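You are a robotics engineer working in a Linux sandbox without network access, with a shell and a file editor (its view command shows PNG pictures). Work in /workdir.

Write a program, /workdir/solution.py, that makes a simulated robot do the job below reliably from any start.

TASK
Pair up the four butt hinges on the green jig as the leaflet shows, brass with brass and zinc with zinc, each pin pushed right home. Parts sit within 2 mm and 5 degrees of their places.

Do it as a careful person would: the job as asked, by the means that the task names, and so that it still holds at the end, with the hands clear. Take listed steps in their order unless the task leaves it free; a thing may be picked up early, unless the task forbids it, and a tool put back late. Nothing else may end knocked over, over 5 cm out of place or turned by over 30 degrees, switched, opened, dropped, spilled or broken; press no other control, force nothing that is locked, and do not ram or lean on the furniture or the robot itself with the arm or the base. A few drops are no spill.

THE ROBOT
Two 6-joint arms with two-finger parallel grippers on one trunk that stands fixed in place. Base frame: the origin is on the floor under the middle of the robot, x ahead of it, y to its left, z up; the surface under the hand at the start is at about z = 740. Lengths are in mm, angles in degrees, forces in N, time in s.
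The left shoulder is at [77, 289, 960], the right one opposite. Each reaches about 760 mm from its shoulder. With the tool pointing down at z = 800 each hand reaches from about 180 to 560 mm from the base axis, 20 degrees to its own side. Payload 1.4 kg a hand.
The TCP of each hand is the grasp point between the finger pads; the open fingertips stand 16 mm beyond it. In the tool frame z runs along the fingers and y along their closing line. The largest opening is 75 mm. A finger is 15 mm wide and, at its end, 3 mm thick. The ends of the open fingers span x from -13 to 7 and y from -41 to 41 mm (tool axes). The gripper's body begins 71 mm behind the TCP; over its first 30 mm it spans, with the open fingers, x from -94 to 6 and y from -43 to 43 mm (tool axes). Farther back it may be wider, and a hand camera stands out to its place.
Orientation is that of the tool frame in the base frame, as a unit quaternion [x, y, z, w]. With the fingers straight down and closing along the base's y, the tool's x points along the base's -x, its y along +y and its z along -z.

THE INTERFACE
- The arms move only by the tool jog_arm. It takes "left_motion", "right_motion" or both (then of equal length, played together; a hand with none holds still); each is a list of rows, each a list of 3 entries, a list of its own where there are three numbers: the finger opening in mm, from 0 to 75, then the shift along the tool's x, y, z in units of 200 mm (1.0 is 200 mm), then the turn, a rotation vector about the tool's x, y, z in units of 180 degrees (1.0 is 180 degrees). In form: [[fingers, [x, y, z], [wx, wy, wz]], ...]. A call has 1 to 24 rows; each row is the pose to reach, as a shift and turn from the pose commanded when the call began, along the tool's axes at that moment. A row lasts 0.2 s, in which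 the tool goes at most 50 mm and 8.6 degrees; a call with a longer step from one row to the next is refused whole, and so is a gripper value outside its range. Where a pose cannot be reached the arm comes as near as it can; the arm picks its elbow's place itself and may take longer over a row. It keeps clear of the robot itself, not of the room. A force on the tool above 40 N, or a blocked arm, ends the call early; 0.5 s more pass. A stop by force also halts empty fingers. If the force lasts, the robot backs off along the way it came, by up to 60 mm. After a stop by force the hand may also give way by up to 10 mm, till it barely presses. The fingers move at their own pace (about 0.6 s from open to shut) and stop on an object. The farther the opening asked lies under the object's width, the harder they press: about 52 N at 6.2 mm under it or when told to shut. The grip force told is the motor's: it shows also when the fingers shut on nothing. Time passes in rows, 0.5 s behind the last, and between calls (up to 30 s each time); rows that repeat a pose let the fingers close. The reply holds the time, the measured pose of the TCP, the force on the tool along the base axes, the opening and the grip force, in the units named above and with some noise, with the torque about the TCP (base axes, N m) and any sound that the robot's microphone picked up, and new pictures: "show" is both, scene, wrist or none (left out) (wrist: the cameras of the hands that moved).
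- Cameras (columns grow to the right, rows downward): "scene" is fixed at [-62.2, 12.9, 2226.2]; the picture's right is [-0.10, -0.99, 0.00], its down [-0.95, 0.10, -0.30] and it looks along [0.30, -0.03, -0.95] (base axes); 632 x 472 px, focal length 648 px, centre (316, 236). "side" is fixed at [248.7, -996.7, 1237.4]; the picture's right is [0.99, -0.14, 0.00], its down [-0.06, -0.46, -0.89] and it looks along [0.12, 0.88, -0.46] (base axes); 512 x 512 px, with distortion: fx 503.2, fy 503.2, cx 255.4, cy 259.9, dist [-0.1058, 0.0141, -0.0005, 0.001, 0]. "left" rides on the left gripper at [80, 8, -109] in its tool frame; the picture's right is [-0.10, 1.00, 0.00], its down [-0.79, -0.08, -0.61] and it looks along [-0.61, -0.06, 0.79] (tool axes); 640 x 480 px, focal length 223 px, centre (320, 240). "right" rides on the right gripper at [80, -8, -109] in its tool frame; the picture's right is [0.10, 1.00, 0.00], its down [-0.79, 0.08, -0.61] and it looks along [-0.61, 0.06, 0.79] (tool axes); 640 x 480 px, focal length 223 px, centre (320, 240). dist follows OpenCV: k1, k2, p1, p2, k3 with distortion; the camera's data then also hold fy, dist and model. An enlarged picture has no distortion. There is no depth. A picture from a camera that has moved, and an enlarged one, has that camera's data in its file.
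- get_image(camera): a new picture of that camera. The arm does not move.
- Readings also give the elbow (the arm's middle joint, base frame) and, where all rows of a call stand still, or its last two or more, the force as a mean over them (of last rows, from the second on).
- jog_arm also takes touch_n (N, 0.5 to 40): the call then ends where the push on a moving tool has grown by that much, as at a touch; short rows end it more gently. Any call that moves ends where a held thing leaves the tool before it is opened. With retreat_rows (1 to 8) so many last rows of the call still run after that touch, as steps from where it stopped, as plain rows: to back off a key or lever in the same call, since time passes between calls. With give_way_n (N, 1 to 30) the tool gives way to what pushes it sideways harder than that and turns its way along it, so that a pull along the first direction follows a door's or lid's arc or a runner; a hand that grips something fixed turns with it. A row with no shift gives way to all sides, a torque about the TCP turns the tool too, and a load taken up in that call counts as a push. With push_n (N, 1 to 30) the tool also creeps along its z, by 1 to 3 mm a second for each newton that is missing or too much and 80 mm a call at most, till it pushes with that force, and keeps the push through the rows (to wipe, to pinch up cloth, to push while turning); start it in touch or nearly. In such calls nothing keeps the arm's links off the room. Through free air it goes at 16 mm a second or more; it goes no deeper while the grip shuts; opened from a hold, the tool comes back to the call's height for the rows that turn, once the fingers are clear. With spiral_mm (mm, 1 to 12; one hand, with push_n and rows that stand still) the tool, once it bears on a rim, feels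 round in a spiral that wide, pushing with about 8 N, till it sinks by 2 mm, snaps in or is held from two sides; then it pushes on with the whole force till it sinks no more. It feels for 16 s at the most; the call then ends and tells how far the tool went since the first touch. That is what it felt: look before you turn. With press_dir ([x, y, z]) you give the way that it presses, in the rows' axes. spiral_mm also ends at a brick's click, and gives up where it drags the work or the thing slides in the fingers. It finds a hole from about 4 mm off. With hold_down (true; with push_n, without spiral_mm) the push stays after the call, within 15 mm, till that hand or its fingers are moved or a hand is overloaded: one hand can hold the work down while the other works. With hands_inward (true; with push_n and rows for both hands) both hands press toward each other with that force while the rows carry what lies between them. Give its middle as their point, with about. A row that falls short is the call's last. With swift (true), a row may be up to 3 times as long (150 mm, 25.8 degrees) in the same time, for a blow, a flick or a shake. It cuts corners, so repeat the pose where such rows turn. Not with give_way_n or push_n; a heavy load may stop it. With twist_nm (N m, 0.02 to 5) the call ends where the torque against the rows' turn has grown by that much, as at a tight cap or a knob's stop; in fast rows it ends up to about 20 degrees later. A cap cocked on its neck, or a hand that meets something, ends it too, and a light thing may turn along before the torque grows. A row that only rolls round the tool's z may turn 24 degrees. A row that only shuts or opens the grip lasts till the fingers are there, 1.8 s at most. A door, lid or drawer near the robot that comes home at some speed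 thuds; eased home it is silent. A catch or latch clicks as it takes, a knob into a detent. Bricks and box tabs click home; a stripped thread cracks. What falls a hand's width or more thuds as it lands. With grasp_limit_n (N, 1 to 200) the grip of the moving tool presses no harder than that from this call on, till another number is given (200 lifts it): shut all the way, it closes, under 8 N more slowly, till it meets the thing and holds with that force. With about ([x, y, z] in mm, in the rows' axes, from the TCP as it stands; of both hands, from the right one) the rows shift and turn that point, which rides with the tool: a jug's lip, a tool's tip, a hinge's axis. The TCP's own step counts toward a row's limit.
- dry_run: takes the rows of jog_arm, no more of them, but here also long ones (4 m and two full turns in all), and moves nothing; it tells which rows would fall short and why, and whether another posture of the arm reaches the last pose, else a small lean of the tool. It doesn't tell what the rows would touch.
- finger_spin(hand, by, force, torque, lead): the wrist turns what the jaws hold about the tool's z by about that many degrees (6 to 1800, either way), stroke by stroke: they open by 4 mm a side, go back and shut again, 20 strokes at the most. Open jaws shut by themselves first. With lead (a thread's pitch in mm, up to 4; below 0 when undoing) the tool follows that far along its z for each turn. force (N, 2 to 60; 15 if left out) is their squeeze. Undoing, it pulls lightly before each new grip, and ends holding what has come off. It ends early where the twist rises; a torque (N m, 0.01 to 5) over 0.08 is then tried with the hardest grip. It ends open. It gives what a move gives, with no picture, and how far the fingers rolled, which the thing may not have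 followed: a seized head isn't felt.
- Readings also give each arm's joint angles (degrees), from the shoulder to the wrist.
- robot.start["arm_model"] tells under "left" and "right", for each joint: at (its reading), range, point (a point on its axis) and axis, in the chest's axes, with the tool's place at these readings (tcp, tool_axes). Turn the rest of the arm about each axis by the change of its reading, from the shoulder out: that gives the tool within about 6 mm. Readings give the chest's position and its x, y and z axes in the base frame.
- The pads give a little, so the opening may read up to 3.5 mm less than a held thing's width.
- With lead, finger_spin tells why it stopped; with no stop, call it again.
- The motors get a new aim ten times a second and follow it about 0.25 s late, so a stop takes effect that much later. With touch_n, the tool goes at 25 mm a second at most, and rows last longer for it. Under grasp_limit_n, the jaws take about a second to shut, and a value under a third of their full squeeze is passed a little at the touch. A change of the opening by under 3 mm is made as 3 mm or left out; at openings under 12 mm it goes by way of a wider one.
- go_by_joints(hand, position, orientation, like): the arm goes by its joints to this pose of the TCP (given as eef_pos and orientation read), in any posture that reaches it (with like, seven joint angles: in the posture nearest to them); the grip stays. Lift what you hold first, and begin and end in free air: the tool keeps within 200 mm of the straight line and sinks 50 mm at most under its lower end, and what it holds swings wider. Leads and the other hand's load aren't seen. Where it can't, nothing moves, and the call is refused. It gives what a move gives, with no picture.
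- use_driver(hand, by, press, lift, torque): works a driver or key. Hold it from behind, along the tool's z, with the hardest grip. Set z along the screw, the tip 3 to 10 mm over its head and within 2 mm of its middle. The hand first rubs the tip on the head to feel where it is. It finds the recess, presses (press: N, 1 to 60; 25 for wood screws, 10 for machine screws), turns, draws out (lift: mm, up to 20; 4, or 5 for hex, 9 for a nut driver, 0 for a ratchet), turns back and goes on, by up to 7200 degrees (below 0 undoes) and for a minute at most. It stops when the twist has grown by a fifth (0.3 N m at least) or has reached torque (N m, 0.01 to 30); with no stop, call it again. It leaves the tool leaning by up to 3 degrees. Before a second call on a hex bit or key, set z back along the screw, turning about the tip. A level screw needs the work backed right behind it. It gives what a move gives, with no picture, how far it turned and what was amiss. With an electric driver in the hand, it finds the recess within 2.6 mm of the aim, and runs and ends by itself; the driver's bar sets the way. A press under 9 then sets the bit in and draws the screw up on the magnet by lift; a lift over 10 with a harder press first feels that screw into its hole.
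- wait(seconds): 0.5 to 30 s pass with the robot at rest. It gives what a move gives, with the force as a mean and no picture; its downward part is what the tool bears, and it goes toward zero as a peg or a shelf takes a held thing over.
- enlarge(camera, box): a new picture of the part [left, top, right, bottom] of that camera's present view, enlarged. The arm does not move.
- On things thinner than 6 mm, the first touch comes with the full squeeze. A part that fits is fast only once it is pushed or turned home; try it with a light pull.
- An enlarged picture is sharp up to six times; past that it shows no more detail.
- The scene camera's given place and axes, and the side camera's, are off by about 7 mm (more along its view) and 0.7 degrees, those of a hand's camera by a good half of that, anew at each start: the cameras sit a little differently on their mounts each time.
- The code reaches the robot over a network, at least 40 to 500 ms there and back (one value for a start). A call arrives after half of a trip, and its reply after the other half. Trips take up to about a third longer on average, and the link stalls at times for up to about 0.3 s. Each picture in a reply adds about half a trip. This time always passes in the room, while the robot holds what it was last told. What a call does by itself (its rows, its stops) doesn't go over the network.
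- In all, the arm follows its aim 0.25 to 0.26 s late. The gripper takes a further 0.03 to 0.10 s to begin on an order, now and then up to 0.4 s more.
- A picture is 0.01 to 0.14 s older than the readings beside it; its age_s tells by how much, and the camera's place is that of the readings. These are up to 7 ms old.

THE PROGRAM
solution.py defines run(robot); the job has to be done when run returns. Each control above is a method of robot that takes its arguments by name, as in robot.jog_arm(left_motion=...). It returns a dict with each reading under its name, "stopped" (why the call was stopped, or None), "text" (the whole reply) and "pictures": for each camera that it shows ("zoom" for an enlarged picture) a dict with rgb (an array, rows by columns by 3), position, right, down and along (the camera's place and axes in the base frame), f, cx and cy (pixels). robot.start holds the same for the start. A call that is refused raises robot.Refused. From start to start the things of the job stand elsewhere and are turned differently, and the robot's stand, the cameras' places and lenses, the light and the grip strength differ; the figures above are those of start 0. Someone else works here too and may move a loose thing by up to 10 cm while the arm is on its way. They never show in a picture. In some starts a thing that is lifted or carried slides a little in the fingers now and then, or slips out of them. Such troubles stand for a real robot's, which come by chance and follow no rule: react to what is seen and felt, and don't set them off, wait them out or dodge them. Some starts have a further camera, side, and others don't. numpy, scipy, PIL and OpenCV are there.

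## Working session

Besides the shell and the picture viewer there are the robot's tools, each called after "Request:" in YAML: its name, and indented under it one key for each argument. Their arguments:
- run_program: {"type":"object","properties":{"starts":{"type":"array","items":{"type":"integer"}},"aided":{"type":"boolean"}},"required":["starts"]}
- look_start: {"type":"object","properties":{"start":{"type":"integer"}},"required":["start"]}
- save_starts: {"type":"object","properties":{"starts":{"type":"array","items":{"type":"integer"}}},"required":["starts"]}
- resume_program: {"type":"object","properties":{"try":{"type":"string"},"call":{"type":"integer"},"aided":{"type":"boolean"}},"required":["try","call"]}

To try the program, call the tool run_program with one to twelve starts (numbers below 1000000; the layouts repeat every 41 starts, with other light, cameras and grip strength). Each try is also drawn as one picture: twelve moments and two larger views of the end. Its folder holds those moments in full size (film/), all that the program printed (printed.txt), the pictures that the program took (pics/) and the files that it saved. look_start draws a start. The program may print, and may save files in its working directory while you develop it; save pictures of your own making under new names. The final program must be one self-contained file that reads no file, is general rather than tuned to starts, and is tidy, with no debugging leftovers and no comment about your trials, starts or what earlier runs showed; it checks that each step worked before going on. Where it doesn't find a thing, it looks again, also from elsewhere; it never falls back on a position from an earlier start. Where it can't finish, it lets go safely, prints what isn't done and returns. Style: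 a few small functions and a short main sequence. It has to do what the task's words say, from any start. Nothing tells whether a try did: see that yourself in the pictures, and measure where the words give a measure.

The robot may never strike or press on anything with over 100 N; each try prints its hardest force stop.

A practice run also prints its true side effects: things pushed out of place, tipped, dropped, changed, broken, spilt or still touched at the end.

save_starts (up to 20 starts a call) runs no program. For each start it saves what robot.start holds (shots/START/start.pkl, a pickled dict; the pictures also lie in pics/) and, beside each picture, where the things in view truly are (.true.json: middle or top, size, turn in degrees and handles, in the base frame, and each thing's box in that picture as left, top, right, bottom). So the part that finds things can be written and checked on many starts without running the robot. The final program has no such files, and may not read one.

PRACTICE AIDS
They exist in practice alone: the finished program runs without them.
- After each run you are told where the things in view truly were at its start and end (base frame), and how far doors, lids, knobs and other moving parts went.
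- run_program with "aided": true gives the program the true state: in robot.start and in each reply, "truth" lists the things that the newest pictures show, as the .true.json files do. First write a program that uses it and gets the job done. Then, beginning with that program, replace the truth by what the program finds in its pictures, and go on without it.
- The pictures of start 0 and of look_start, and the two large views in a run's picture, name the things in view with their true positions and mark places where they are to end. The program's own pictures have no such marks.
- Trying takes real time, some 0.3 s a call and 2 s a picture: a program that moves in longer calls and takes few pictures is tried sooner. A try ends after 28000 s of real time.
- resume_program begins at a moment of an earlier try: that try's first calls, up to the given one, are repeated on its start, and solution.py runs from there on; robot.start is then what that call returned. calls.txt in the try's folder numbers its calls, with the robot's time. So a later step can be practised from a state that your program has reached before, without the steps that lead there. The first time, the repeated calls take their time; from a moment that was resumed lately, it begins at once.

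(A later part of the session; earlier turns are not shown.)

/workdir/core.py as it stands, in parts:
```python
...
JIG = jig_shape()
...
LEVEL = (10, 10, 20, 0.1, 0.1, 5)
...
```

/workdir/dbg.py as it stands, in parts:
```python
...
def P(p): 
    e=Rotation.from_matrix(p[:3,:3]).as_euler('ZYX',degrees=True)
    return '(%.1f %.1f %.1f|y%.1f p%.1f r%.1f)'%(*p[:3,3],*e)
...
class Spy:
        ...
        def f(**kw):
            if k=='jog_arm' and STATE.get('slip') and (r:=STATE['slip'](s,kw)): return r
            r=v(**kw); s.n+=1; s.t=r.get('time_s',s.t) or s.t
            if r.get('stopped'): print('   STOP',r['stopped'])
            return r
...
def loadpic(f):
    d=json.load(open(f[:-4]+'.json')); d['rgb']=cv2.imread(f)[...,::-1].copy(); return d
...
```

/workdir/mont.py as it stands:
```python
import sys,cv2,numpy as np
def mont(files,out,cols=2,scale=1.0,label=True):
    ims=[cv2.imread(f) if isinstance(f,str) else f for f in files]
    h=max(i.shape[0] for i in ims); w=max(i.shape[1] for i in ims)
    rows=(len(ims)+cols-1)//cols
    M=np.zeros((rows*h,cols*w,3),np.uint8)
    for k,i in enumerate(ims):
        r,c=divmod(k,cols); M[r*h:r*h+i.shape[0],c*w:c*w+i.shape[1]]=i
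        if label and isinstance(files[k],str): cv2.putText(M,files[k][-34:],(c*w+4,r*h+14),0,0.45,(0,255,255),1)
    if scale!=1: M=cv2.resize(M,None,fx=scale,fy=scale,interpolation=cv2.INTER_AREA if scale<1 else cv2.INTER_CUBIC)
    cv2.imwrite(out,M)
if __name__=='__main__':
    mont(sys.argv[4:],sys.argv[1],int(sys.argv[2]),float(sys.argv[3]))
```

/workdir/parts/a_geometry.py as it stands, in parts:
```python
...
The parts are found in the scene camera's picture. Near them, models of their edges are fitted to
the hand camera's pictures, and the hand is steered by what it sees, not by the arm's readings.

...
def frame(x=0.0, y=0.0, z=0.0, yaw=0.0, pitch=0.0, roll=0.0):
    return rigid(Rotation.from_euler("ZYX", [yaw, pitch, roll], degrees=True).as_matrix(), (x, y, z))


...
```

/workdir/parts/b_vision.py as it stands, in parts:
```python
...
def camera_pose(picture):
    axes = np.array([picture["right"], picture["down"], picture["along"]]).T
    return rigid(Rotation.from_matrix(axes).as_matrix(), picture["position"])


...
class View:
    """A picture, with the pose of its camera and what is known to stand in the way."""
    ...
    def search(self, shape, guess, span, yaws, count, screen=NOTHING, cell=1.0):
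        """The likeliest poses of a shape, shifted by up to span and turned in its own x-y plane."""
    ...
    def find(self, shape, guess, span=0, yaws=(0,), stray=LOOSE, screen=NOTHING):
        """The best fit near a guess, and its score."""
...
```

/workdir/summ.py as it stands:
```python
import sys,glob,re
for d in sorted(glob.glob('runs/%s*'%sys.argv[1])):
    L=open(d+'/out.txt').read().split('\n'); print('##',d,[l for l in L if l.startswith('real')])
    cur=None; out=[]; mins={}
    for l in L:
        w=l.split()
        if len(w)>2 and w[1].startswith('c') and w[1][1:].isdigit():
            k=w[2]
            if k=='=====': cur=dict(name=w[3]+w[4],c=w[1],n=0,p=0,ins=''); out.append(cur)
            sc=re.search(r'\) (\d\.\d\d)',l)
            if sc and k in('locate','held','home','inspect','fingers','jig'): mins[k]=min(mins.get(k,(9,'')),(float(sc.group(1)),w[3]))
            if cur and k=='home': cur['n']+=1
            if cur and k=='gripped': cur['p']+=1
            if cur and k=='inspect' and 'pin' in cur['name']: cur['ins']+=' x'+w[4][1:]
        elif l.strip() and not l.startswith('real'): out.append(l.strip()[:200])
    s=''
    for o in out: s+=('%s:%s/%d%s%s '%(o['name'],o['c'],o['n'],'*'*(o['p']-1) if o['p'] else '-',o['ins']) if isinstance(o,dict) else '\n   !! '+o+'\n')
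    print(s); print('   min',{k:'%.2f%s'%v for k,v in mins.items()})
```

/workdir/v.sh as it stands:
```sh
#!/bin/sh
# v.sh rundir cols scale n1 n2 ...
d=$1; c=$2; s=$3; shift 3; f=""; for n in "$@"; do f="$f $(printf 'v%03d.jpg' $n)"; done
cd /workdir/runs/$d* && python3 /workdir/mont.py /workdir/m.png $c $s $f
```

Request:
run_program:
  starts: [5,6,7,8,10,11,12,13]

```text
start 5: the program ran to its end; ended at 1165 s after 498 calls; force stops 0; side effects: none; picture: runs/019_start5/film.png
truly, at the start (base frame, mm): brass two-knuckle leaf middle [525.0, 339.0, 747.0], turned 175.0 degrees; brass one-knuckle leaf middle [359.0, 164.0, 747.0], turned 102.0 degrees; brass hinge pin middle [657.0, 408.0, 766.0], turned -120.0 degrees; brass two-knuckle leaf middle [425.0, 365.0, 747.0], turned -92.0 degrees; brass one-knuckle leaf middle [420.0, 461.0, 747.0], turned 30.0 degrees; brass hinge pin middle [632.0, 365.0, 766.0], turned -120.0 degrees; zinc two-knuckle leaf middle [413.0, -215.0, 747.0], turned -103.0 degrees; zinc one-knuckle leaf middle [365.0, -62.0, 747.0], turned 72.0 degrees; zinc hinge pin middle [563.0, -267.0, 766.0], turned -108.0 degrees; zinc two-knuckle leaf middle [440.0, -327.0, 747.0], turned 86.0 degrees; zinc one-knuckle leaf middle [307.0, -328.0, 747.0], turned -84.0 degrees; zinc hinge pin middle [547.0, -315.0, 766.0], turned -108.0 degrees; zinc pin rest middle [560.0, -293.0, 753.0], turned -108.0 degrees; brass pin rest middle [649.0, 384.0, 753.0], turned -120.0 degrees
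truly, at the end (base frame, mm): brass two-knuckle leaf middle [485.0, 228.0, 777.0], turned -89.0 degrees; brass one-knuckle leaf middle [485.0, 190.0, 777.0], turned -90.0 degrees; brass hinge pin middle [477.0, 103.0, 777.0], turned -90.0 degrees; brass two-knuckle leaf middle [485.0, 122.0, 777.0], turned -89.0 degrees; brass one-knuckle leaf middle [485.0, 84.0, 777.0], turned -90.0 degrees; brass hinge pin middle [477.0, 209.0, 777.0], turned -90.0 degrees; zinc two-knuckle leaf middle [485.0, 17.0, 777.0], turned -90.0 degrees; zinc one-knuckle leaf middle [485.0, -22.0, 777.0], turned -90.0 degrees; zinc hinge pin middle [477.0, -3.0, 777.0], turned -90.0 degrees; zinc two-knuckle leaf middle [485.0, -90.0, 777.0], turned -90.0 degrees; zinc one-knuckle leaf middle [485.0, -128.0, 777.0], turned -90.0 degrees; zinc hinge pin middle [477.0, -109.0, 777.0], turned -90.0 degrees

start 6: the program ran to its end; ended at 1208 s after 496 calls; force stops 0; side effects: none; picture: runs/019_start6/film.png
truly, at the start (base frame, mm): brass two-knuckle leaf middle [385.0, 171.0, 747.0], turned -71.0 degrees; brass one-knuckle leaf middle [276.0, 45.0, 747.0], turned 112.0 degrees; brass hinge pin middle [525.0, 290.0, 766.0], turned -98.0 degrees; brass two-knuckle leaf middle [365.0, 328.0, 747.0], turned -174.0 degrees; brass one-knuckle leaf middle [285.0, 168.0, 747.0], turned -92.0 degrees; brass hinge pin middle [518.0, 240.0, 766.0], turned -98.0 degrees; zinc two-knuckle leaf middle [379.0, -421.0, 747.0], turned 71.0 degrees; zinc one-knuckle leaf middle [326.0, -168.0, 747.0], turned 6.0 degrees; zinc hinge pin middle [561.0, -347.0, 766.0], turned -92.0 degrees; zinc two-knuckle leaf middle [388.0, -552.0, 747.0], turned -3.0 degrees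; zinc one-knuckle leaf middle [281.0, -540.0, 747.0], turned -48.0 degrees; zinc hinge pin middle [559.0, -397.0, 766.0], turned -92.0 degrees; brass pin rest middle [527.0, 264.0, 753.0], turned -98.0 degrees; zinc pin rest middle [566.0, -372.0, 753.0], turned -92.0 degrees
truly, at the end (base frame, mm): brass two-knuckle leaf middle [435.0, 78.0, 777.0], turned -89.0 degrees; brass one-knuckle leaf middle [435.0, 40.0, 777.0], turned -90.0 degrees; brass hinge pin middle [427.0, -47.0, 777.0], turned -89.0 degrees; brass two-knuckle leaf middle [435.0, -28.0, 777.0], turned -89.0 degrees; brass one-knuckle leaf middle [435.0, -66.0, 777.0], turned -90.0 degrees; brass hinge pin middle [427.0, 59.0, 777.0], turned -90.0 degrees; zinc two-knuckle leaf middle [435.0, -134.0, 777.0], turned -89.0 degrees; zinc one-knuckle leaf middle [435.0, -172.0, 777.0], turned -90.0 degrees; zinc hinge pin middle [427.0, -153.0, 777.0], turned -90.0 degrees; zinc two-knuckle leaf middle [435.0, -240.0, 777.0], turned -90.0 degrees; zinc one-knuckle leaf middle [435.0, -278.0, 777.0], turned -90.0 degrees; zinc hinge pin middle [427.0, -259.0, 777.0], turned -90.0 degrees

start 7: the program ran to its end; ended at 995 s after 477 calls; force stops 0; side effects: none; picture: runs/019_start7/film.png
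truly, at the start (base frame, mm): brass two-knuckle leaf middle [443.0, 296.0, 747.0], turned 23.0 degrees; brass one-knuckle leaf middle [339.0, 251.0, 747.0], turned -133.0 degrees; brass hinge pin middle [567.0, 384.0, 766.0], turned -61.0 degrees; brass two-knuckle leaf middle [444.0, 509.0, 747.0], turned 161.0 degrees; brass one-knuckle leaf middle [340.0, 396.0, 747.0], turned -96.0 degrees; brass hinge pin middle [591.0, 341.0, 766.0], turned -61.0 degrees; zinc two-knuckle leaf middle [412.0, -78.0, 747.0], turned -86.0 degrees; zinc one-knuckle leaf middle [410.0, -202.0, 747.0], turned 94.0 degrees; zinc hinge pin middle [619.0, -293.0, 766.0], turned -85.0 degrees; zinc two-knuckle leaf middle [489.0, -313.0, 747.0], turned -161.0 degrees; zinc one-knuckle leaf middle [372.0, -291.0, 747.0], turned -78.0 degrees; zinc hinge pin middle [624.0, -343.0, 766.0], turned -85.0 degrees; brass pin rest middle [584.0, 365.0, 753.0], turned -61.0 degrees; zinc pin rest middle [627.0, -317.0, 753.0], turned -85.0 degrees
truly, at the end (base frame, mm): brass two-knuckle leaf middle [535.0, 228.0, 777.0], turned -89.0 degrees; brass one-knuckle leaf middle [535.0, 190.0, 777.0], turned -90.0 degrees; brass hinge pin middle [527.0, 103.0, 777.0], turned -89.0 degrees; brass two-knuckle leaf middle [535.0, 122.0, 777.0], turned -89.0 degrees; brass one-knuckle leaf middle [535.0, 84.0, 777.0], turned -90.0 degrees; brass hinge pin middle [527.0, 209.0, 777.0], turned -89.0 degrees; zinc two-knuckle leaf middle [535.0, 16.0, 777.0], turned -89.0 degrees; zinc one-knuckle leaf middle [535.0, -23.0, 777.0], turned -90.0 degrees; zinc hinge pin middle [527.0, -3.0, 777.0], turned -90.0 degrees; zinc two-knuckle leaf middle [535.0, -90.0, 777.0], turned -89.0 degrees; zinc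 one-knuckle leaf middle [535.0, -128.0, 777.0], turned -91.0 degrees; zinc hinge pin middle [527.0, -109.0, 777.0], turned -90.0 degrees

start 8: the program ran to its end; ended at 106 s after 46 calls; force stops 0; side effects: none; picture: runs/019_start8/film.png
truly, at the start (base frame, mm): brass two-knuckle leaf middle [318.0, 194.0, 747.0], turned 97.0 degrees; brass one-knuckle leaf middle [285.0, 329.0, 747.0], turned -153.0 degrees; brass hinge pin middle [515.0, 454.0, 766.0], turned -100.0 degrees; brass two-knuckle leaf middle [405.0, 479.0, 747.0], turned -64.0 degrees; brass one-knuckle leaf middle [278.0, 509.0, 747.0], turned 135.0 degrees; brass hinge pin middle [506.0, 405.0, 766.0], turned -100.0 degrees; zinc two-knuckle leaf middle [361.0, -174.0, 747.0], turned -102.0 degrees; zinc one-knuckle leaf middle [303.0, -19.0, 747.0], turned 96.0 degrees; zinc hinge pin middle [578.0, -200.0, 766.0], turned -122.0 degrees; zinc two-knuckle leaf middle [362.0, -290.0, 747.0], turned -106.0 degrees; zinc one-knuckle leaf middle [268.0, -278.0, 747.0], turned -174.0 degrees; zinc hinge pin middle [551.0, -242.0, 766.0], turned -122.0 degrees; butt hinge leaflet middle [618.0, 121.0, 873.0], turned -89.0 degrees; zinc pin rest middle [569.0, -224.0, 753.0], turned -122.0 degrees; brass pin rest middle [516.0, 429.0, 753.0], turned -100.0 degrees
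truly, at the end (base frame, mm): brass two-knuckle leaf middle [318.0, 194.0, 747.0], turned 97.0 degrees; brass one-knuckle leaf middle [285.0, 329.0, 747.0], turned -153.0 degrees; brass hinge pin middle [515.0, 454.0, 766.0], turned -100.0 degrees; brass two-knuckle leaf middle [405.0, 479.0, 747.0], turned -64.0 degrees; brass one-knuckle leaf middle [278.0, 509.0, 747.0], turned 135.0 degrees; brass hinge pin middle [506.0, 405.0, 766.0], turned -100.0 degrees; zinc two-knuckle leaf middle [361.0, -174.0, 747.0], turned -102.0 degrees; zinc one-knuckle leaf middle [303.0, -19.0, 747.0], turned 96.0 degrees; zinc hinge pin middle [578.0, -200.0, 766.0], turned -122.0 degrees; zinc two-knuckle leaf middle [362.0, -290.0, 747.0], turned -106.0 degrees; zinc one-knuckle leaf middle [268.0, -278.0, 747.0], turned -174.0 degrees; zinc hinge pin middle [551.0, -242.0, 766.0], turned -122.0 degrees; zinc pin rest middle [569.0, -224.0, 753.0], turned -122.0 degrees; butt hinge leaflet middle [618.0, 121.0, 873.0], turned -89.0 degrees; brass pin rest middle [516.0, 429.0, 753.0], turned -100.0 degrees; parts tray middle [740.0, -350.0, 770.0], turned -90.0 degrees

start 10: the program ran to its end; ended at 976 s after 469 calls; force stops 0; side effects: none; picture: runs/019_start10/film.png
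truly, at the start (base frame, mm): brass two-knuckle leaf middle [389.0, 371.0, 747.0], turned 173.0 degrees; brass one-knuckle leaf middle [321.0, 210.0, 747.0], turned -111.0 degrees; brass hinge pin middle [505.0, 378.0, 766.0], turned -83.0 degrees; brass two-knuckle leaf middle [387.0, 472.0, 747.0], turned 99.0 degrees; brass one-knuckle leaf middle [295.0, 363.0, 747.0], turned 177.0 degrees; brass hinge pin middle [511.0, 328.0, 766.0], turned -83.0 degrees; zinc two-knuckle leaf middle [309.0, -129.0, 747.0], turned 108.0 degrees; zinc one-knuckle leaf middle [360.0, -224.0, 747.0], turned -115.0 degrees; zinc hinge pin middle [524.0, -220.0, 766.0], turned -79.0 degrees; zinc two-knuckle leaf middle [374.0, -322.0, 747.0], turned -81.0 degrees; zinc one-knuckle leaf middle [325.0, -415.0, 747.0], turned 115.0 degrees; zinc hinge pin middle [533.0, -269.0, 766.0], turned -79.0 degrees; brass pin rest middle [513.0, 354.0, 753.0], turned -83.0 degrees; zinc pin rest middle [534.0, -243.0, 753.0], turned -79.0 degrees; butt hinge leaflet middle [723.0, 181.0, 873.0], turned -75.0 degrees
truly, at the end (base frame, mm): brass two-knuckle leaf middle [435.0, 228.0, 777.0], turned -90.0 degrees; brass one-knuckle leaf middle [435.0, 190.0, 777.0], turned -90.0 degrees; brass hinge pin middle [427.0, 103.0, 777.0], turned -89.0 degrees; brass two-knuckle leaf middle [435.0, 122.0, 777.0], turned -89.0 degrees; brass one-knuckle leaf middle [435.0, 84.0, 777.0], turned -90.0 degrees; brass hinge pin middle [427.0, 209.0, 777.0], turned -89.0 degrees; zinc two-knuckle leaf middle [435.0, 16.0, 777.0], turned -89.0 degrees; zinc one-knuckle leaf middle [435.0, -22.0, 777.0], turned -90.0 degrees; zinc hinge pin middle [427.0, -3.0, 777.0], turned -89.0 degrees; zinc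 two-knuckle leaf middle [435.0, -89.0, 777.0], turned -90.0 degrees; zinc one-knuckle leaf middle [435.0, -129.0, 777.0], turned -90.0 degrees; zinc hinge pin middle [427.0, -109.0, 777.0], turned -90.0 degrees

start 11: the program ran to its end; ended at 1127 s after 496 calls; force stops 0; side effects: none; picture: runs/019_start11/film.png
truly, at the start (base frame, mm): brass two-knuckle leaf middle [450.0, 385.0, 747.0], turned -90.0 degrees; brass one-knuckle leaf middle [366.0, 253.0, 747.0], turned -40.0 degrees; brass hinge pin middle [555.0, 461.0, 766.0], turned -73.0 degrees; brass two-knuckle leaf middle [418.0, 483.0, 747.0], turned -23.0 degrees; brass one-knuckle leaf middle [303.0, 490.0, 747.0], turned 178.0 degrees; brass hinge pin middle [570.0, 413.0, 766.0], turned -73.0 degrees; zinc two-knuckle leaf middle [461.0, -198.0, 747.0], turned -96.0 degrees; zinc one-knuckle leaf middle [365.0, -184.0, 747.0], turned -4.0 degrees; zinc hinge pin middle [602.0, -98.0, 766.0], turned -115.0 degrees; zinc two-knuckle leaf middle [466.0, -339.0, 747.0], turned -100.0 degrees; zinc one-knuckle leaf middle [351.0, -326.0, 747.0], turned -2.0 degrees; zinc hinge pin middle [581.0, -143.0, 766.0], turned -115.0 degrees; zinc pin rest middle [596.0, -123.0, 753.0], turned -115.0 degrees; brass pin rest middle [568.0, 439.0, 753.0], turned -73.0 degrees
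truly, at the end (base frame, mm): brass two-knuckle leaf middle [485.0, 279.0, 777.0], turned -90.0 degrees; brass one-knuckle leaf middle [485.0, 240.0, 777.0], turned -90.0 degrees; brass hinge pin middle [477.0, 153.0, 777.0], turned -89.0 degrees; brass two-knuckle leaf middle [485.0, 173.0, 777.0], turned -89.0 degrees; brass one-knuckle leaf middle [485.0, 134.0, 777.0], turned -90.0 degrees; brass hinge pin middle [477.0, 259.0, 777.0], turned -90.0 degrees; zinc two-knuckle leaf middle [485.0, 67.0, 777.0], turned -89.0 degrees; zinc one-knuckle leaf middle [485.0, 28.0, 777.0], turned -90.0 degrees; zinc hinge pin middle [477.0, 47.0, 777.0], turned -89.0 degrees; zinc two-knuckle leaf middle [485.0, -39.0, 777.0], turned -90.0 degrees; zinc one-knuckle leaf middle [485.0, -78.0, 777.0], turned -90.0 degrees; zinc hinge pin middle [477.0, -59.0, 777.0], turned -89.0 degrees

start 12: the program ran to its end; ended at 879 s after 423 calls; force stops 0; side effects: none; picture: runs/019_start12/film.png
truly, at the start (base frame, mm): brass two-knuckle leaf middle [399.0, 228.0, 747.0], turned -7.0 degrees; brass one-knuckle leaf middle [286.0, 207.0, 747.0], turned 167.0 degrees; brass hinge pin middle [504.0, 278.0, 766.0], turned -101.0 degrees; brass two-knuckle leaf middle [434.0, 371.0, 747.0], turned -115.0 degrees; brass one-knuckle leaf middle [310.0, 319.0, 747.0], turned -25.0 degrees; brass hinge pin middle [495.0, 229.0, 766.0], turned -101.0 degrees; zinc two-knuckle leaf middle [422.0, -356.0, 747.0], turned -101.0 degrees; zinc one-knuckle leaf middle [287.0, -283.0, 747.0], turned -104.0 degrees; zinc hinge pin middle [613.0, -264.0, 766.0], turned -91.0 degrees; zinc two-knuckle leaf middle [526.0, -445.0, 747.0], turned -178.0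 degrees; zinc one-knuckle leaf middle [437.0, -526.0, 747.0], turned 48.0 degrees; zinc hinge pin middle [612.0, -314.0, 766.0], turned -91.0 degrees; brass pin rest middle [505.0, 253.0, 753.0], turned -101.0 degrees; butt hinge leaflet middle [705.0, 16.0, 873.0], turned -101.0 degrees
truly, at the end (base frame, mm): brass two-knuckle leaf middle [435.0, 128.0, 777.0], turned -90.0 degrees; brass one-knuckle leaf middle [435.0, 89.0, 777.0], turned -90.0 degrees; brass hinge pin middle [427.0, 3.0, 777.0], turned -90.0 degrees; brass two-knuckle leaf middle [435.0, 22.0, 777.0], turned -89.0 degrees; brass one-knuckle leaf middle [435.0, -17.0, 777.0], turned -90.0 degrees; brass hinge pin middle [427.0, 109.0, 777.0], turned -90.0 degrees; zinc two-knuckle leaf middle [435.0, -84.0, 777.0], turned -89.0 degrees; zinc one-knuckle leaf middle [435.0, -122.0, 777.0], turned -90.0 degrees; zinc hinge pin middle [427.0, -103.0, 777.0], turned -90.0 degrees; zinc two-knuckle leaf middle [435.0, -190.0, 777.0], turned -89.0 degrees; zinc one-knuckle leaf middle [435.0, -228.0, 777.0], turned -90.0 degrees; zinc hinge pin middle [427.0, -209.0, 777.0], turned -90.0 degrees

start 13: the program ran to its end; ended at 878 s after 425 calls; force stops 0; side effects: none; picture: runs/019_start13/film.png
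truly, at the start (base frame, mm): brass two-knuckle leaf middle [395.0, 163.0, 747.0], turned -166.0 degrees; brass one-knuckle leaf middle [328.0, 56.0, 747.0], turned 151.0 degrees; brass hinge pin middle [562.0, 248.0, 766.0], turned -102.0 degrees; brass two-knuckle leaf middle [435.0, 296.0, 747.0], turned 108.0 degrees; brass one-knuckle leaf middle [313.0, 352.0, 747.0], turned -134.0 degrees; brass hinge pin middle [552.0, 199.0, 766.0], turned -102.0 degrees; zinc two-knuckle leaf middle [479.0, -379.0, 747.0], turned -107.0 degrees; zinc one-knuckle leaf middle [342.0, -192.0, 747.0], turned 113.0 degrees; zinc hinge pin middle [650.0, -268.0, 766.0], turned -82.0 degrees; zinc two-knuckle leaf middle [605.0, -502.0, 747.0], turned 121.0 degrees; zinc one-knuckle leaf middle [386.0, -537.0, 747.0], turned -27.0 degrees; zinc hinge pin middle [657.0, -317.0, 766.0], turned -82.0 degrees; brass pin rest middle [562.0, 222.0, 753.0], turned -102.0 degrees; zinc pin rest middle [659.0, -291.0, 753.0], turned -82.0 degrees
truly, at the end (base frame, mm): brass two-knuckle leaf middle [485.0, 78.0, 777.0], turned -89.0 degrees; brass one-knuckle leaf middle [485.0, 40.0, 777.0], turned -90.0 degrees; brass hinge pin middle [477.0, -47.0, 777.0], turned -89.0 degrees; brass two-knuckle leaf middle [485.0, -28.0, 777.0], turned -89.0 degrees; brass one-knuckle leaf middle [485.0, -66.0, 777.0], turned -90.0 degrees; brass hinge pin middle [477.0, 59.0, 777.0], turned -90.0 degrees; zinc two-knuckle leaf middle [485.0, -134.0, 777.0], turned -90.0 degrees; zinc one-knuckle leaf middle [485.0, -172.0, 777.0], turned -90.0 degrees; zinc hinge pin middle [477.0, -153.0, 777.0], turned -90.0 degrees; zinc two-knuckle leaf middle [485.0, -240.0, 777.0], turned -89.0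 degrees; zinc one-knuckle leaf middle [485.0, -278.0, 777.0], turned -90.0 degrees; zinc hinge pin middle [477.0, -259.0, 777.0], turned -90.0 degrees
```

```bash
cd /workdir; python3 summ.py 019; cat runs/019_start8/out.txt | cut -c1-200
```

```text
## runs/019_start10 ['real 1316.4760928153992']
two0:c16/0- 
   !! station 1, brass two-knuckle leaf: it is not where it was
two0:c24/7 two1:c55/4* two2:c94/4* two3:c134/4 one0:c157/9 one1:c189/4 one2:c213/4 one3:c236/4* pin0:c277/6 x-0.4 pin1:c306/7 x-1.4 x-0.5 
   !! station 2, brass pin: it is not at its station
pin1:c343/0- 
   !! station 2, brass pin: it is not where it was
pin1:c357/0- 
   !! station 2, brass pin: it is not where it was
pin1:c369/0- 
   !! station 2, brass pin: it is not where it was
pin1:c380/0- pin2:c399/6 x-0.3 pin3:c429/11 x-0.6 
   !! Not done: the brass pin of station 2

   min {'fingers': '0.81#3', 'jig': '0.69#2', 'locate': '0.40#7', 'held': '0.67#213', 'home': '0.57#149', 'inspect': '0.34#173'}
## runs/019_start11 ['real 1575.0437271595001']
two0:c17/4 two1:c39/4 two2:c61/5 two3:c86/4 one0:c109/32 
   !! station 1, brass one-knuckle leaf: it does not go onto its pegs
one0:c198/8 one1:c229/15* one2:c292/5 one3:c318/4 pin0:c342/7 x-0.4 pin1:c373/9 x-0.3 pin2:c408/9 x-0.5 pin3:c446/15 x-0.6 
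   min {'fingers': '0.81#3', 'jig': '0.61#2', 'locate': '0.71#260', 'held': '0.68#14', 'home': '0.55#223', 'inspect': '0.56#233'}
## runs/019_start12 ['real 1277.4553651809692']
two0:c16/4 two1:c40/7 two2:c70/4 two3:c92/4 one0:c115/4 one1:c138/5 one2:c163/7 one3:c191/17* pin0:c257/6 x-0.0 pin1:c289/18 x-0.4 pin2:c345/15 x-0.4 pin3:c394/6 x-0.3 
   min {'fingers': '0.77#3', 'jig': '0.52#2', 'locate': '0.76#174', 'held': '0.70#186', 'home': '0.30#185', 'inspect': '0.53#169'}
## runs/019_start13 ['real 1161.465168952942']

   !! the left hand does not see the jig
two0:c26/4 two1:c49/4* two2:c89/7 two3:c118/0 
   !! STOP stopped in row 8 (right hand): the held thing left the tool; the commanded pose is now the measured one

   !! station 4, zinc two-knuckle leaf: it is not in the fingers
two3:c132/5* one0:c175/4 one1:c199/5 one2:c225/11* one3:c279/7 pin0:c308/6 x-0.5 pin1:c337/6 x-0.4 pin2:c367/6 x-0.5 pin3:c396/6 x-0.8 
   min {'fingers': '0.82#3', 'jig': '0.39#2', 'locate': '0.69#113', 'held': '0.66#103', 'home': '0.59#198', 'inspect': '0.51#188'}
## runs/019_start5 ['real 1510.4459891319275']
two0:c16/7 two1:c46/5 two2:c70/8 two3:c102/4* one0:c141/16* one1:c206/5 one2:c230/4* one3:c271/34 pin0:c359/8 x-1.2 x-5.9 x-0.4 pin1:c403/6 x-0.8 pin2:c433/6 x-0.6 pin3:c463/9 x-0.6 
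   min {'fingers': '0.80#3', 'jig': '0.71#2', 'locate': '0.74#41', 'held': '0.70#129', 'home': '0.53#91', 'inspect': '0.54#242'}
## runs/019_start6 ['real 1766.121064901352']
two0:c20/4 two1:c42/5 two2:c68/4* two3:c106/10 
   !! station 4, zinc two-knuckle leaf: it does not lie flat on its pegs
two3:c143/4 one0:c164/4 one1:c188/7* one2:c234/9 one3:c268/19 pin0:c323/6 x-0.4 pin1:c352/7 x-0.5 pin2:c384/17 x-0.3 pin3:c436/20 x-0.3 
   min {'fingers': '0.76#3', 'jig': '0.64#4', 'locate': '0.67#53', 'held': '0.57#276', 'home': '0.49#241', 'inspect': '0.43#261'}
## runs/019_start7 ['real 1438.6899909973145']
two0:c16/4 two1:c40/0 
   !! STOP stopped in row 2 (left hand): the held thing left the tool; the commanded pose is now the measured one

   !! station 2, brass two-knuckle leaf: stopped in row 2 (left hand): the held thing left the tool; the commanded pose is now the measured one
two1:c56/4 two2:c81/5 two3:c106/6 one0:c133/11 one1:c171/5 one2:c196/13* one3:c254/8 pin0:c285/6 x-0.3 pin1:c314/6 x-0.6 pin2:c343/13 
   !! station 3, zinc pin: it does not find the bore
pin2:c392/9 x-0.3 pin3:c432/13 x-0.4 
   min {'fingers': '0.81#3', 'jig': '0.72#2', 'locate': '0.74#7', 'held': '0.52#257', 'home': '0.57#261', 'inspect': '0.54#197'}
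## runs/019_start8 ['real 123.6961133480072']

   !! the right hand does not see the jig

   !! the right hand does not see the jig

   !! the right hand does not see the jig

   !! Not done: any of the hinges

   min {'fingers': '0.81#3', 'jig': '0.32#12'}
  18 c8 fingers #1 (-0.0 2.8 5.1|y0.0 p0.1 r-0.0) 0.86
  18 c9 jig #2 (451.1 88.1 760.5|y2.5 p2.7 r-1.2) 0.42
  35 c15 fingers #3 (-0.7 -1.2 -2.6|y0.0 p-0.0 r-0.2) 0.81
  35 c16 jig #4 (473.1 83.8 743.5|y-4.0 p2.5 r2.5) 0.35
the right hand does not see the jig
  54 c23 fingers #5 (0.0 -0.0 -0.0|y0.0 p0.0 r0.0) 0.84
  54 c24 jig #6 (446.5 92.2 756.2|y0.3 p0.2 r0.1) 0.43
  69 c29 fingers #7 (0.0 -0.0 -0.0|y-0.0 p-0.0 r-0.1) 0.83
  69 c30 jig #8 (453.8 94.4 763.7|y-4.3 p1.5 r2.3) 0.35
the right hand does not see the jig
  89 c38 fingers #9 (0.0 0.0 0.0|y0.0 p0.0 r0.0) 0.87
  89 c39 jig #10 (445.9 87.4 757.6|y0.4 p-0.1 r-0.1) 0.42
 105 c45 fingers #11 (0.0 -0.0 -0.1|y-0.0 p-0.0 r0.0) 0.82
 105 c46 jig #12 (437.7 93.8 762.3|y-3.9 p0.8 r2.6) 0.32
the right hand does not see the jig
Not done: any of the hinges
real 123.6961133480072
```

View /workdir/runs/019_start8/film.png

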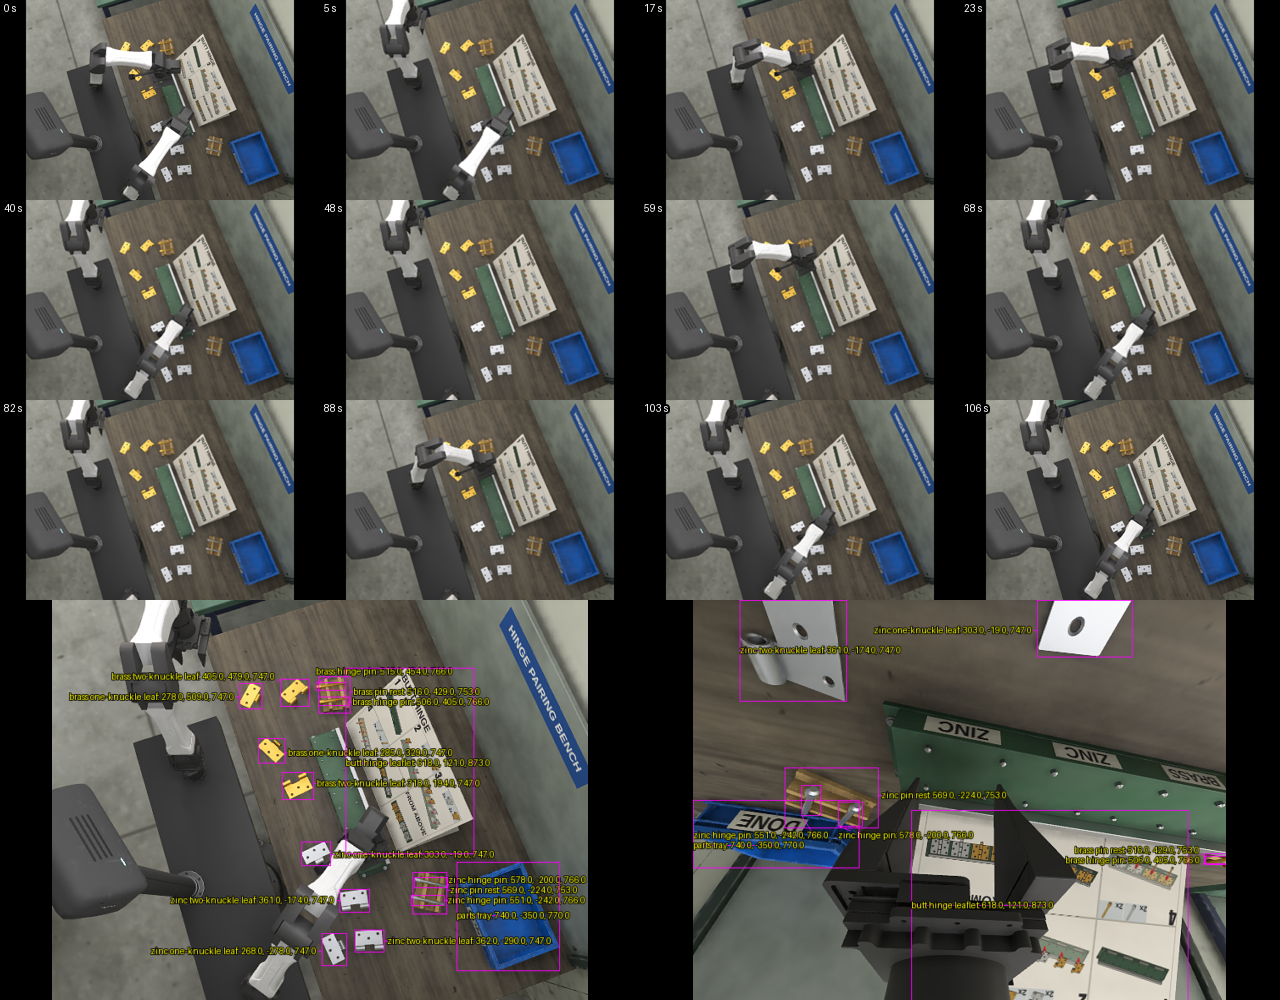

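```bash
cd /workdir && sh v.sh 019_start8 2 1.2 2 4 6 8 && head -12 runs/019_start13/out.txt | cut -c1-150; grep " jig " runs/01[79]*/out.txt | cut -c1-120
```

```text
  19 c8 fingers #1 (1.8 -0.8 -3.3|y-0.1 p0.1 r0.1) 0.83
  19 c9 jig #2 (492.9 -108.5 775.1|y3.8 p0.2 r-1.8) 0.39
the left hand does not see the jig
  38 c16 fingers #3 (0.0 0.0 0.0|y-0.0 p0.1 r0.0) 0.82
  38 c17 jig #4 (487.5 -109.9 783.2|y1.8 p0.0 r-4.8) 0.76
  53 c22 fingers #5 (5.6 -1.1 -6.8|y-0.0 p-0.1 r0.1) 0.84
  53 c23 jig #6 (489.4 -96.7 770.0|y-0.7 p-0.0 r1.0) 0.80
  62 c26 =====  two 0
  62 c27 survey #7 [one (344.3 45.6 740.0|y-119.6 p0.0 r0.0) 0.80] [one (326.3 365.9 740.0|y-44.6 p-0.0 r-0.0) 0.76] [two (375.7 157.7 740.0|y-75.6 p0
  62 c27 parts #8 [(375.7 157.7 740.0|y-75.6 p0.0 r0.0) 0.68 brass] [(429.2 314.0 740.0|y-162.1 p-0.0 r0.0) 0.67 brass]
  62 c27 plan  [0.00 (20.6 0.0 19.8|y180.0 p15.0 r180.0) None]
  75 c30 locate #9 (370.9 152.3 740.1|y-75.6 p-1.1 r-0.7) 0.81 1
runs/017_start1/out.txt:  16 c9 jig #2 (478.5 47.3 767.1|y-2.2 p0.9 r-0.5) 0.64
runs/017_start1/out.txt:  31 c15 jig #4 (481.8 54.4 764.0|y2.4 p-1.5 r-2.6) 0.72
runs/017_start2/out.txt:  17 c9 jig #2 (531.4 4.4 757.2|y-0.9 p2.8 r2.2) 0.64
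runs/017_start2/out.txt:  31 c15 jig #4 (539.1 5.0 768.6|y-0.2 p-2.6 r-1.3) 0.73
runs/017_start4/out.txt:  18 c9 jig #2 (486.6 -57.9 777.5|y0.5 p-1.3 r-2.5) 0.67
runs/017_start4/out.txt:  34 c15 jig #4 (482.2 -44.7 772.7|y1.6 p-1.4 r0.6) 0.71
runs/017_start9/out.txt:  19 c9 jig #2 (527.6 -52.7 764.9|y-4.1 p-1.0 r2.2) 0.72
runs/017_start9/out.txt:  34 c15 jig #4 (538.9 -47.6 765.4|y-0.8 p-0.1 r-1.2) 0.73
runs/019_start10/out.txt:  14 c8 jig #2 (440.2 49.9 765.8|y1.7 p1.0 r0.2) 0.69
runs/019_start10/out.txt:  29 c13 jig #4 (444.0 45.7 759.2|y-2.3 p1.1 r-2.4) 0.71
runs/019_start11/out.txt:  20 c9 jig #2 (474.3 97.6 767.3|y-3.6 p1.7 r-0.8) 0.61
runs/019_start11/out.txt:  35 c14 jig #4 (490.9 98.8 766.2|y-1.9 p1.7 r0.2) 0.70
runs/019_start12/out.txt:  17 c8 jig #2 (439.6 -62.4 778.4|y0.8 p2.2 r-2.0) 0.52
runs/019_start12/out.txt:  31 c13 jig #4 (445.4 -44.9 776.7|y-2.8 p-2.6 r1.6) 0.75
runs/019_start13/out.txt:  19 c9 jig #2 (492.9 -108.5 775.1|y3.8 p0.2 r-1.8) 0.39
runs/019_start13/out.txt:  38 c17 jig #4 (487.5 -109.9 783.2|y1.8 p0.0 r-4.8) 0.76
runs/019_start13/out.txt:  53 c23 jig #6 (489.4 -96.7 770.0|y-0.7 p-0.0 r1.0) 0.80
runs/019_start5/out.txt:  19 c8 jig #2 (488.2 49.4 761.0|y-0.4 p-2.3 r4.1) 0.71
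runs/019_start5/out.txt:  36 c13 jig #4 (489.9 54.0 771.0|y-1.1 p-1.0 r0.4) 0.74
runs/019_start6/out.txt:  18 c10 jig #2 (428.9 -101.9 769.5|y-2.0 p1.4 r-0.7) 0.70
runs/019_start6/out.txt:  36 c17 jig #4 (447.6 -98.9 769.4|y-3.6 p-1.2 r-0.2) 0.64
runs/019_start7/out.txt:  15 c8 jig #2 (541.8 43.5 775.4|y0.5 p-4.0 r-0.1) 0.72
runs/019_start7/out.txt:  29 c13 jig #4 (538.6 56.9 775.1|y-0.1 p-2.6 r0.6) 0.75
runs/019_start8/out.txt:  18 c9 jig #2 (451.1 88.1 760.5|y2.5 p2.7 r-1.2) 0.42
runs/019_start8/out.txt:  35 c16 jig #4 (473.1 83.8 743.5|y-4.0 p2.5 r2.5) 0.35
runs/019_start8/out.txt:  54 c24 jig #6 (446.5 92.2 756.2|y0.3 p0.2 r0.1) 0.43
runs/019_start8/out.txt:  69 c30 jig #8 (453.8 94.4 763.7|y-4.3 p1.5 r2.3) 0.35
runs/019_start8/out.txt:  89 c39 jig #10 (445.9 87.4 757.6|y0.4 p-0.1 r-0.1) 0.42
runs/019_start8/out.txt: 105 c46 jig #12 (437.7 93.8 762.3|y-3.9 p0.8 r2.6) 0.32
```

View /workdir/m.png

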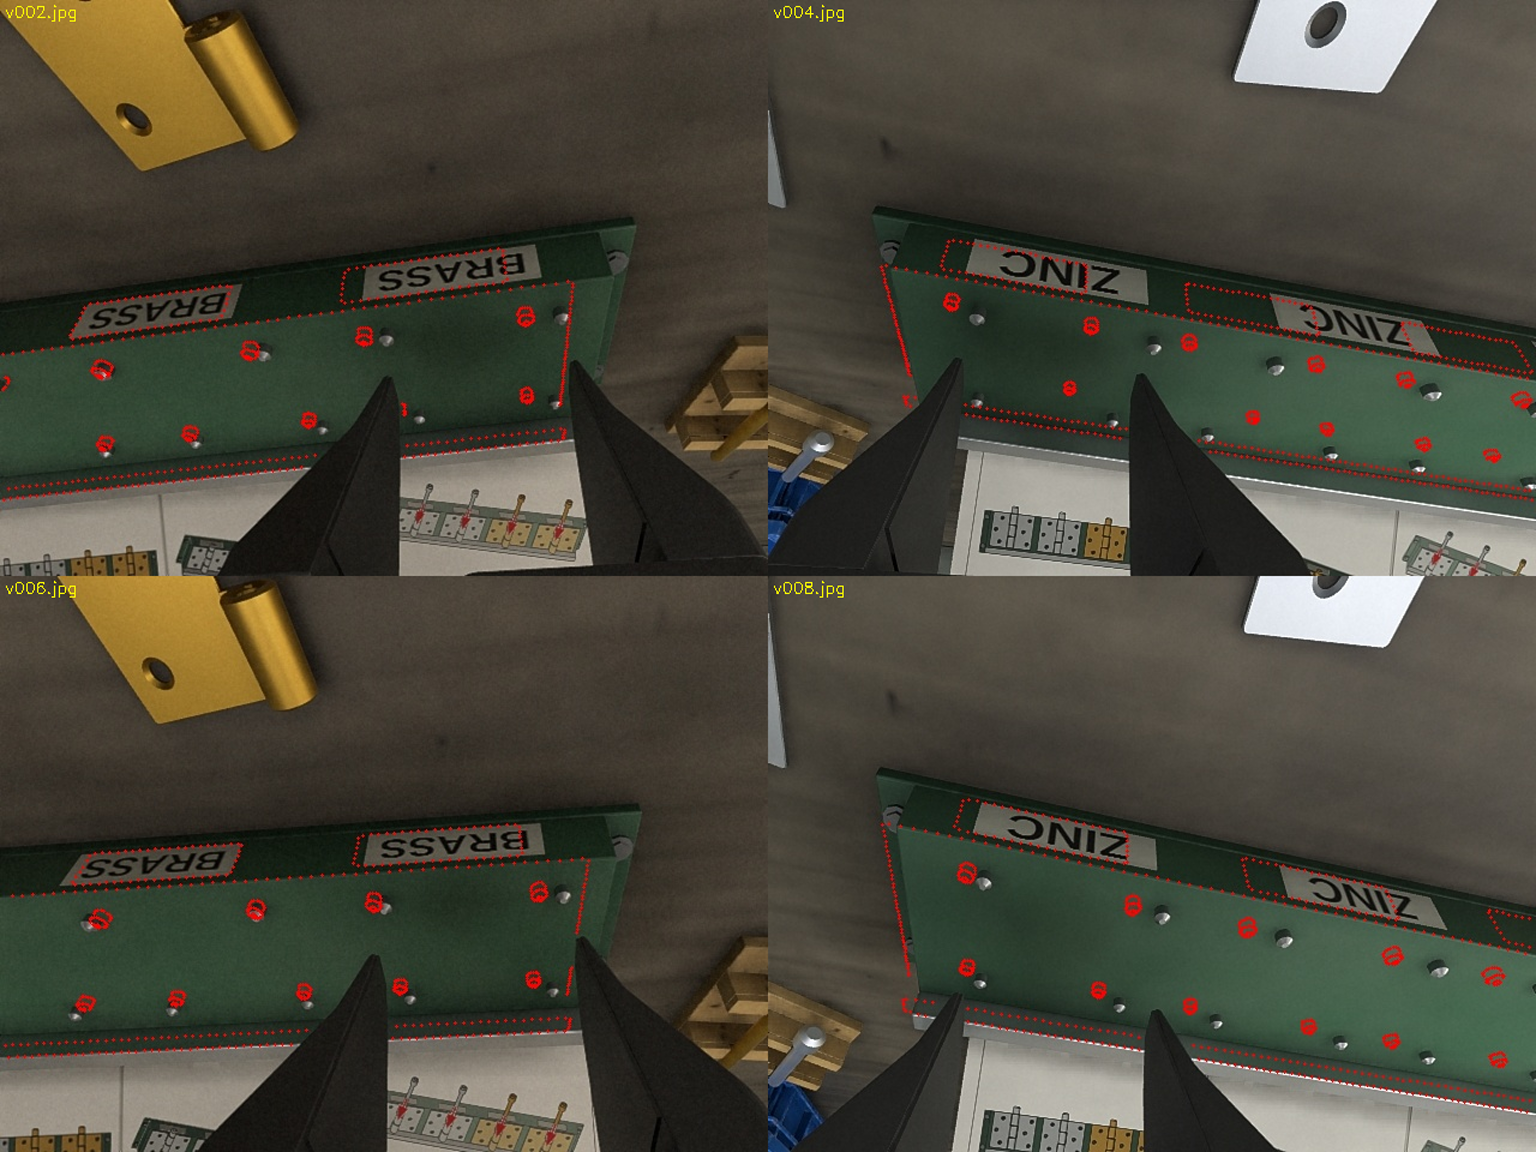

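```bash
cd /workdir
ls runs/019_start8/pics | head -20; cat > z15.py <<'EOF'
from dbg import *
import glob
class R:
    def __init__(s,d):
        s.start={'pictures':{'scene':loadpic(sorted(glob.glob(d+'/pics/*_scene.png'))[0])}} if glob.glob(d+'/pics/*_scene.png') else None
        s.z=loadpic(sorted(glob.glob(d+'/pics/*_zoom.png'))[0])
for d in sorted(glob.glob('runs/01[79]_*')):
    z=R(d).z; cam=camera_pose(z); view=View(z,cam); guess=frame(490,0,770)
    starts=view.search(JIG,guess,170,np.arange(-10,11),4,cell=2.0)
    jig,score=max((view.find(JIG,s,stray=LEVEL) for s in starts),key=lambda f:f[1])
    s=(jig-cam)[:3,3]; q=jig[:3,3]+s*(770-jig[2,3])/s[2]
    print(d,P(jig),'%.2f'%score,q,cam[:3,3])
EOF
python3 z15.py
```

```text
000_left.json
000_left.png
000_right.json
000_right.png
000_scene.json
000_scene.png
000_side.json
000_side.png
007_zoom.json
007_zoom.png
011_zoom.json
011_zoom.png
012_zoom.json
012_zoom.png
020_zoom.json
020_zoom.png
021_zoom.json
021_zoom.png
028_zoom.json
028_zoom.png
runs/017_start1 (464.8 57.9 763.2|y-0.7 p0.0 r-0.0) 0.88 [464.6  57.3 770. ] [ 433.   -52.4 1920.2]
runs/017_start2 (534.6 -19.0 773.0|y0.3 p-0.0 r-0.0) 0.72 [534.4 -19.  770. ] [ 633.9  -19.  1885.3]
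runs/017_start4 (488.9 -61.6 762.4|y-0.4 p-0.0 r-0.0) 0.65 [490.1 -62.1 770. ] [ 661.3 -130.5 1845.7]
runs/017_start9 (531.2 -64.7 751.5|y0.5 p0.0 r-0.0) 0.84 [531.9 -66.  770. ] [ 573.8 -149.7 1886.5]
runs/019_start10 (432.4 44.0 763.6|y-0.0 p0.0 r-0.0) 0.75 [430.9  42.7 770. ] [ 177.5 -177.9 1841.9]
runs/019_start11 (480.5 89.9 764.7|y0.6 p0.0 r-0.0) 0.79 [481.8  90.6 770. ] [ 825.9  278.4 2150.2]
runs/019_start12 (440.9 -38.4 761.3|y0.1 p-0.0 r0.0) 0.76 [442.9 -37.2 770. ] [ 697.2  112.4 1853.3]
runs/019_start13 (494.0 -109.3 763.9|y-0.0 p-0.0 r-0.0) 0.75 [ 494.7 -108.8  770. ] [ 625.4  -15.3 1891.1]
runs/019_start5 (476.1 39.0 761.2|y0.1 p-0.0 r0.0) 0.67 [477.   39.2 770. ] [ 627.6   84.6 2184. ]
runs/019_start6 (443.9 -107.9 757.6|y0.4 p0.0 r-0.0) 0.69 [ 439.7 -109.6  770. ] [  68.  -262.6 1868.6]
runs/019_start7 (523.2 35.0 771.6|y0.1 p0.0 r-0.0) 0.78 [523.6  34.4 770. ] [ 180.7  540.  2173.8]
runs/019_start8 (441.9 105.7 742.5|y0.5 p-0.0 r0.0) 0.81 [438.5 100.5 770. ] [ 269.5 -164.3 2168.3]
```

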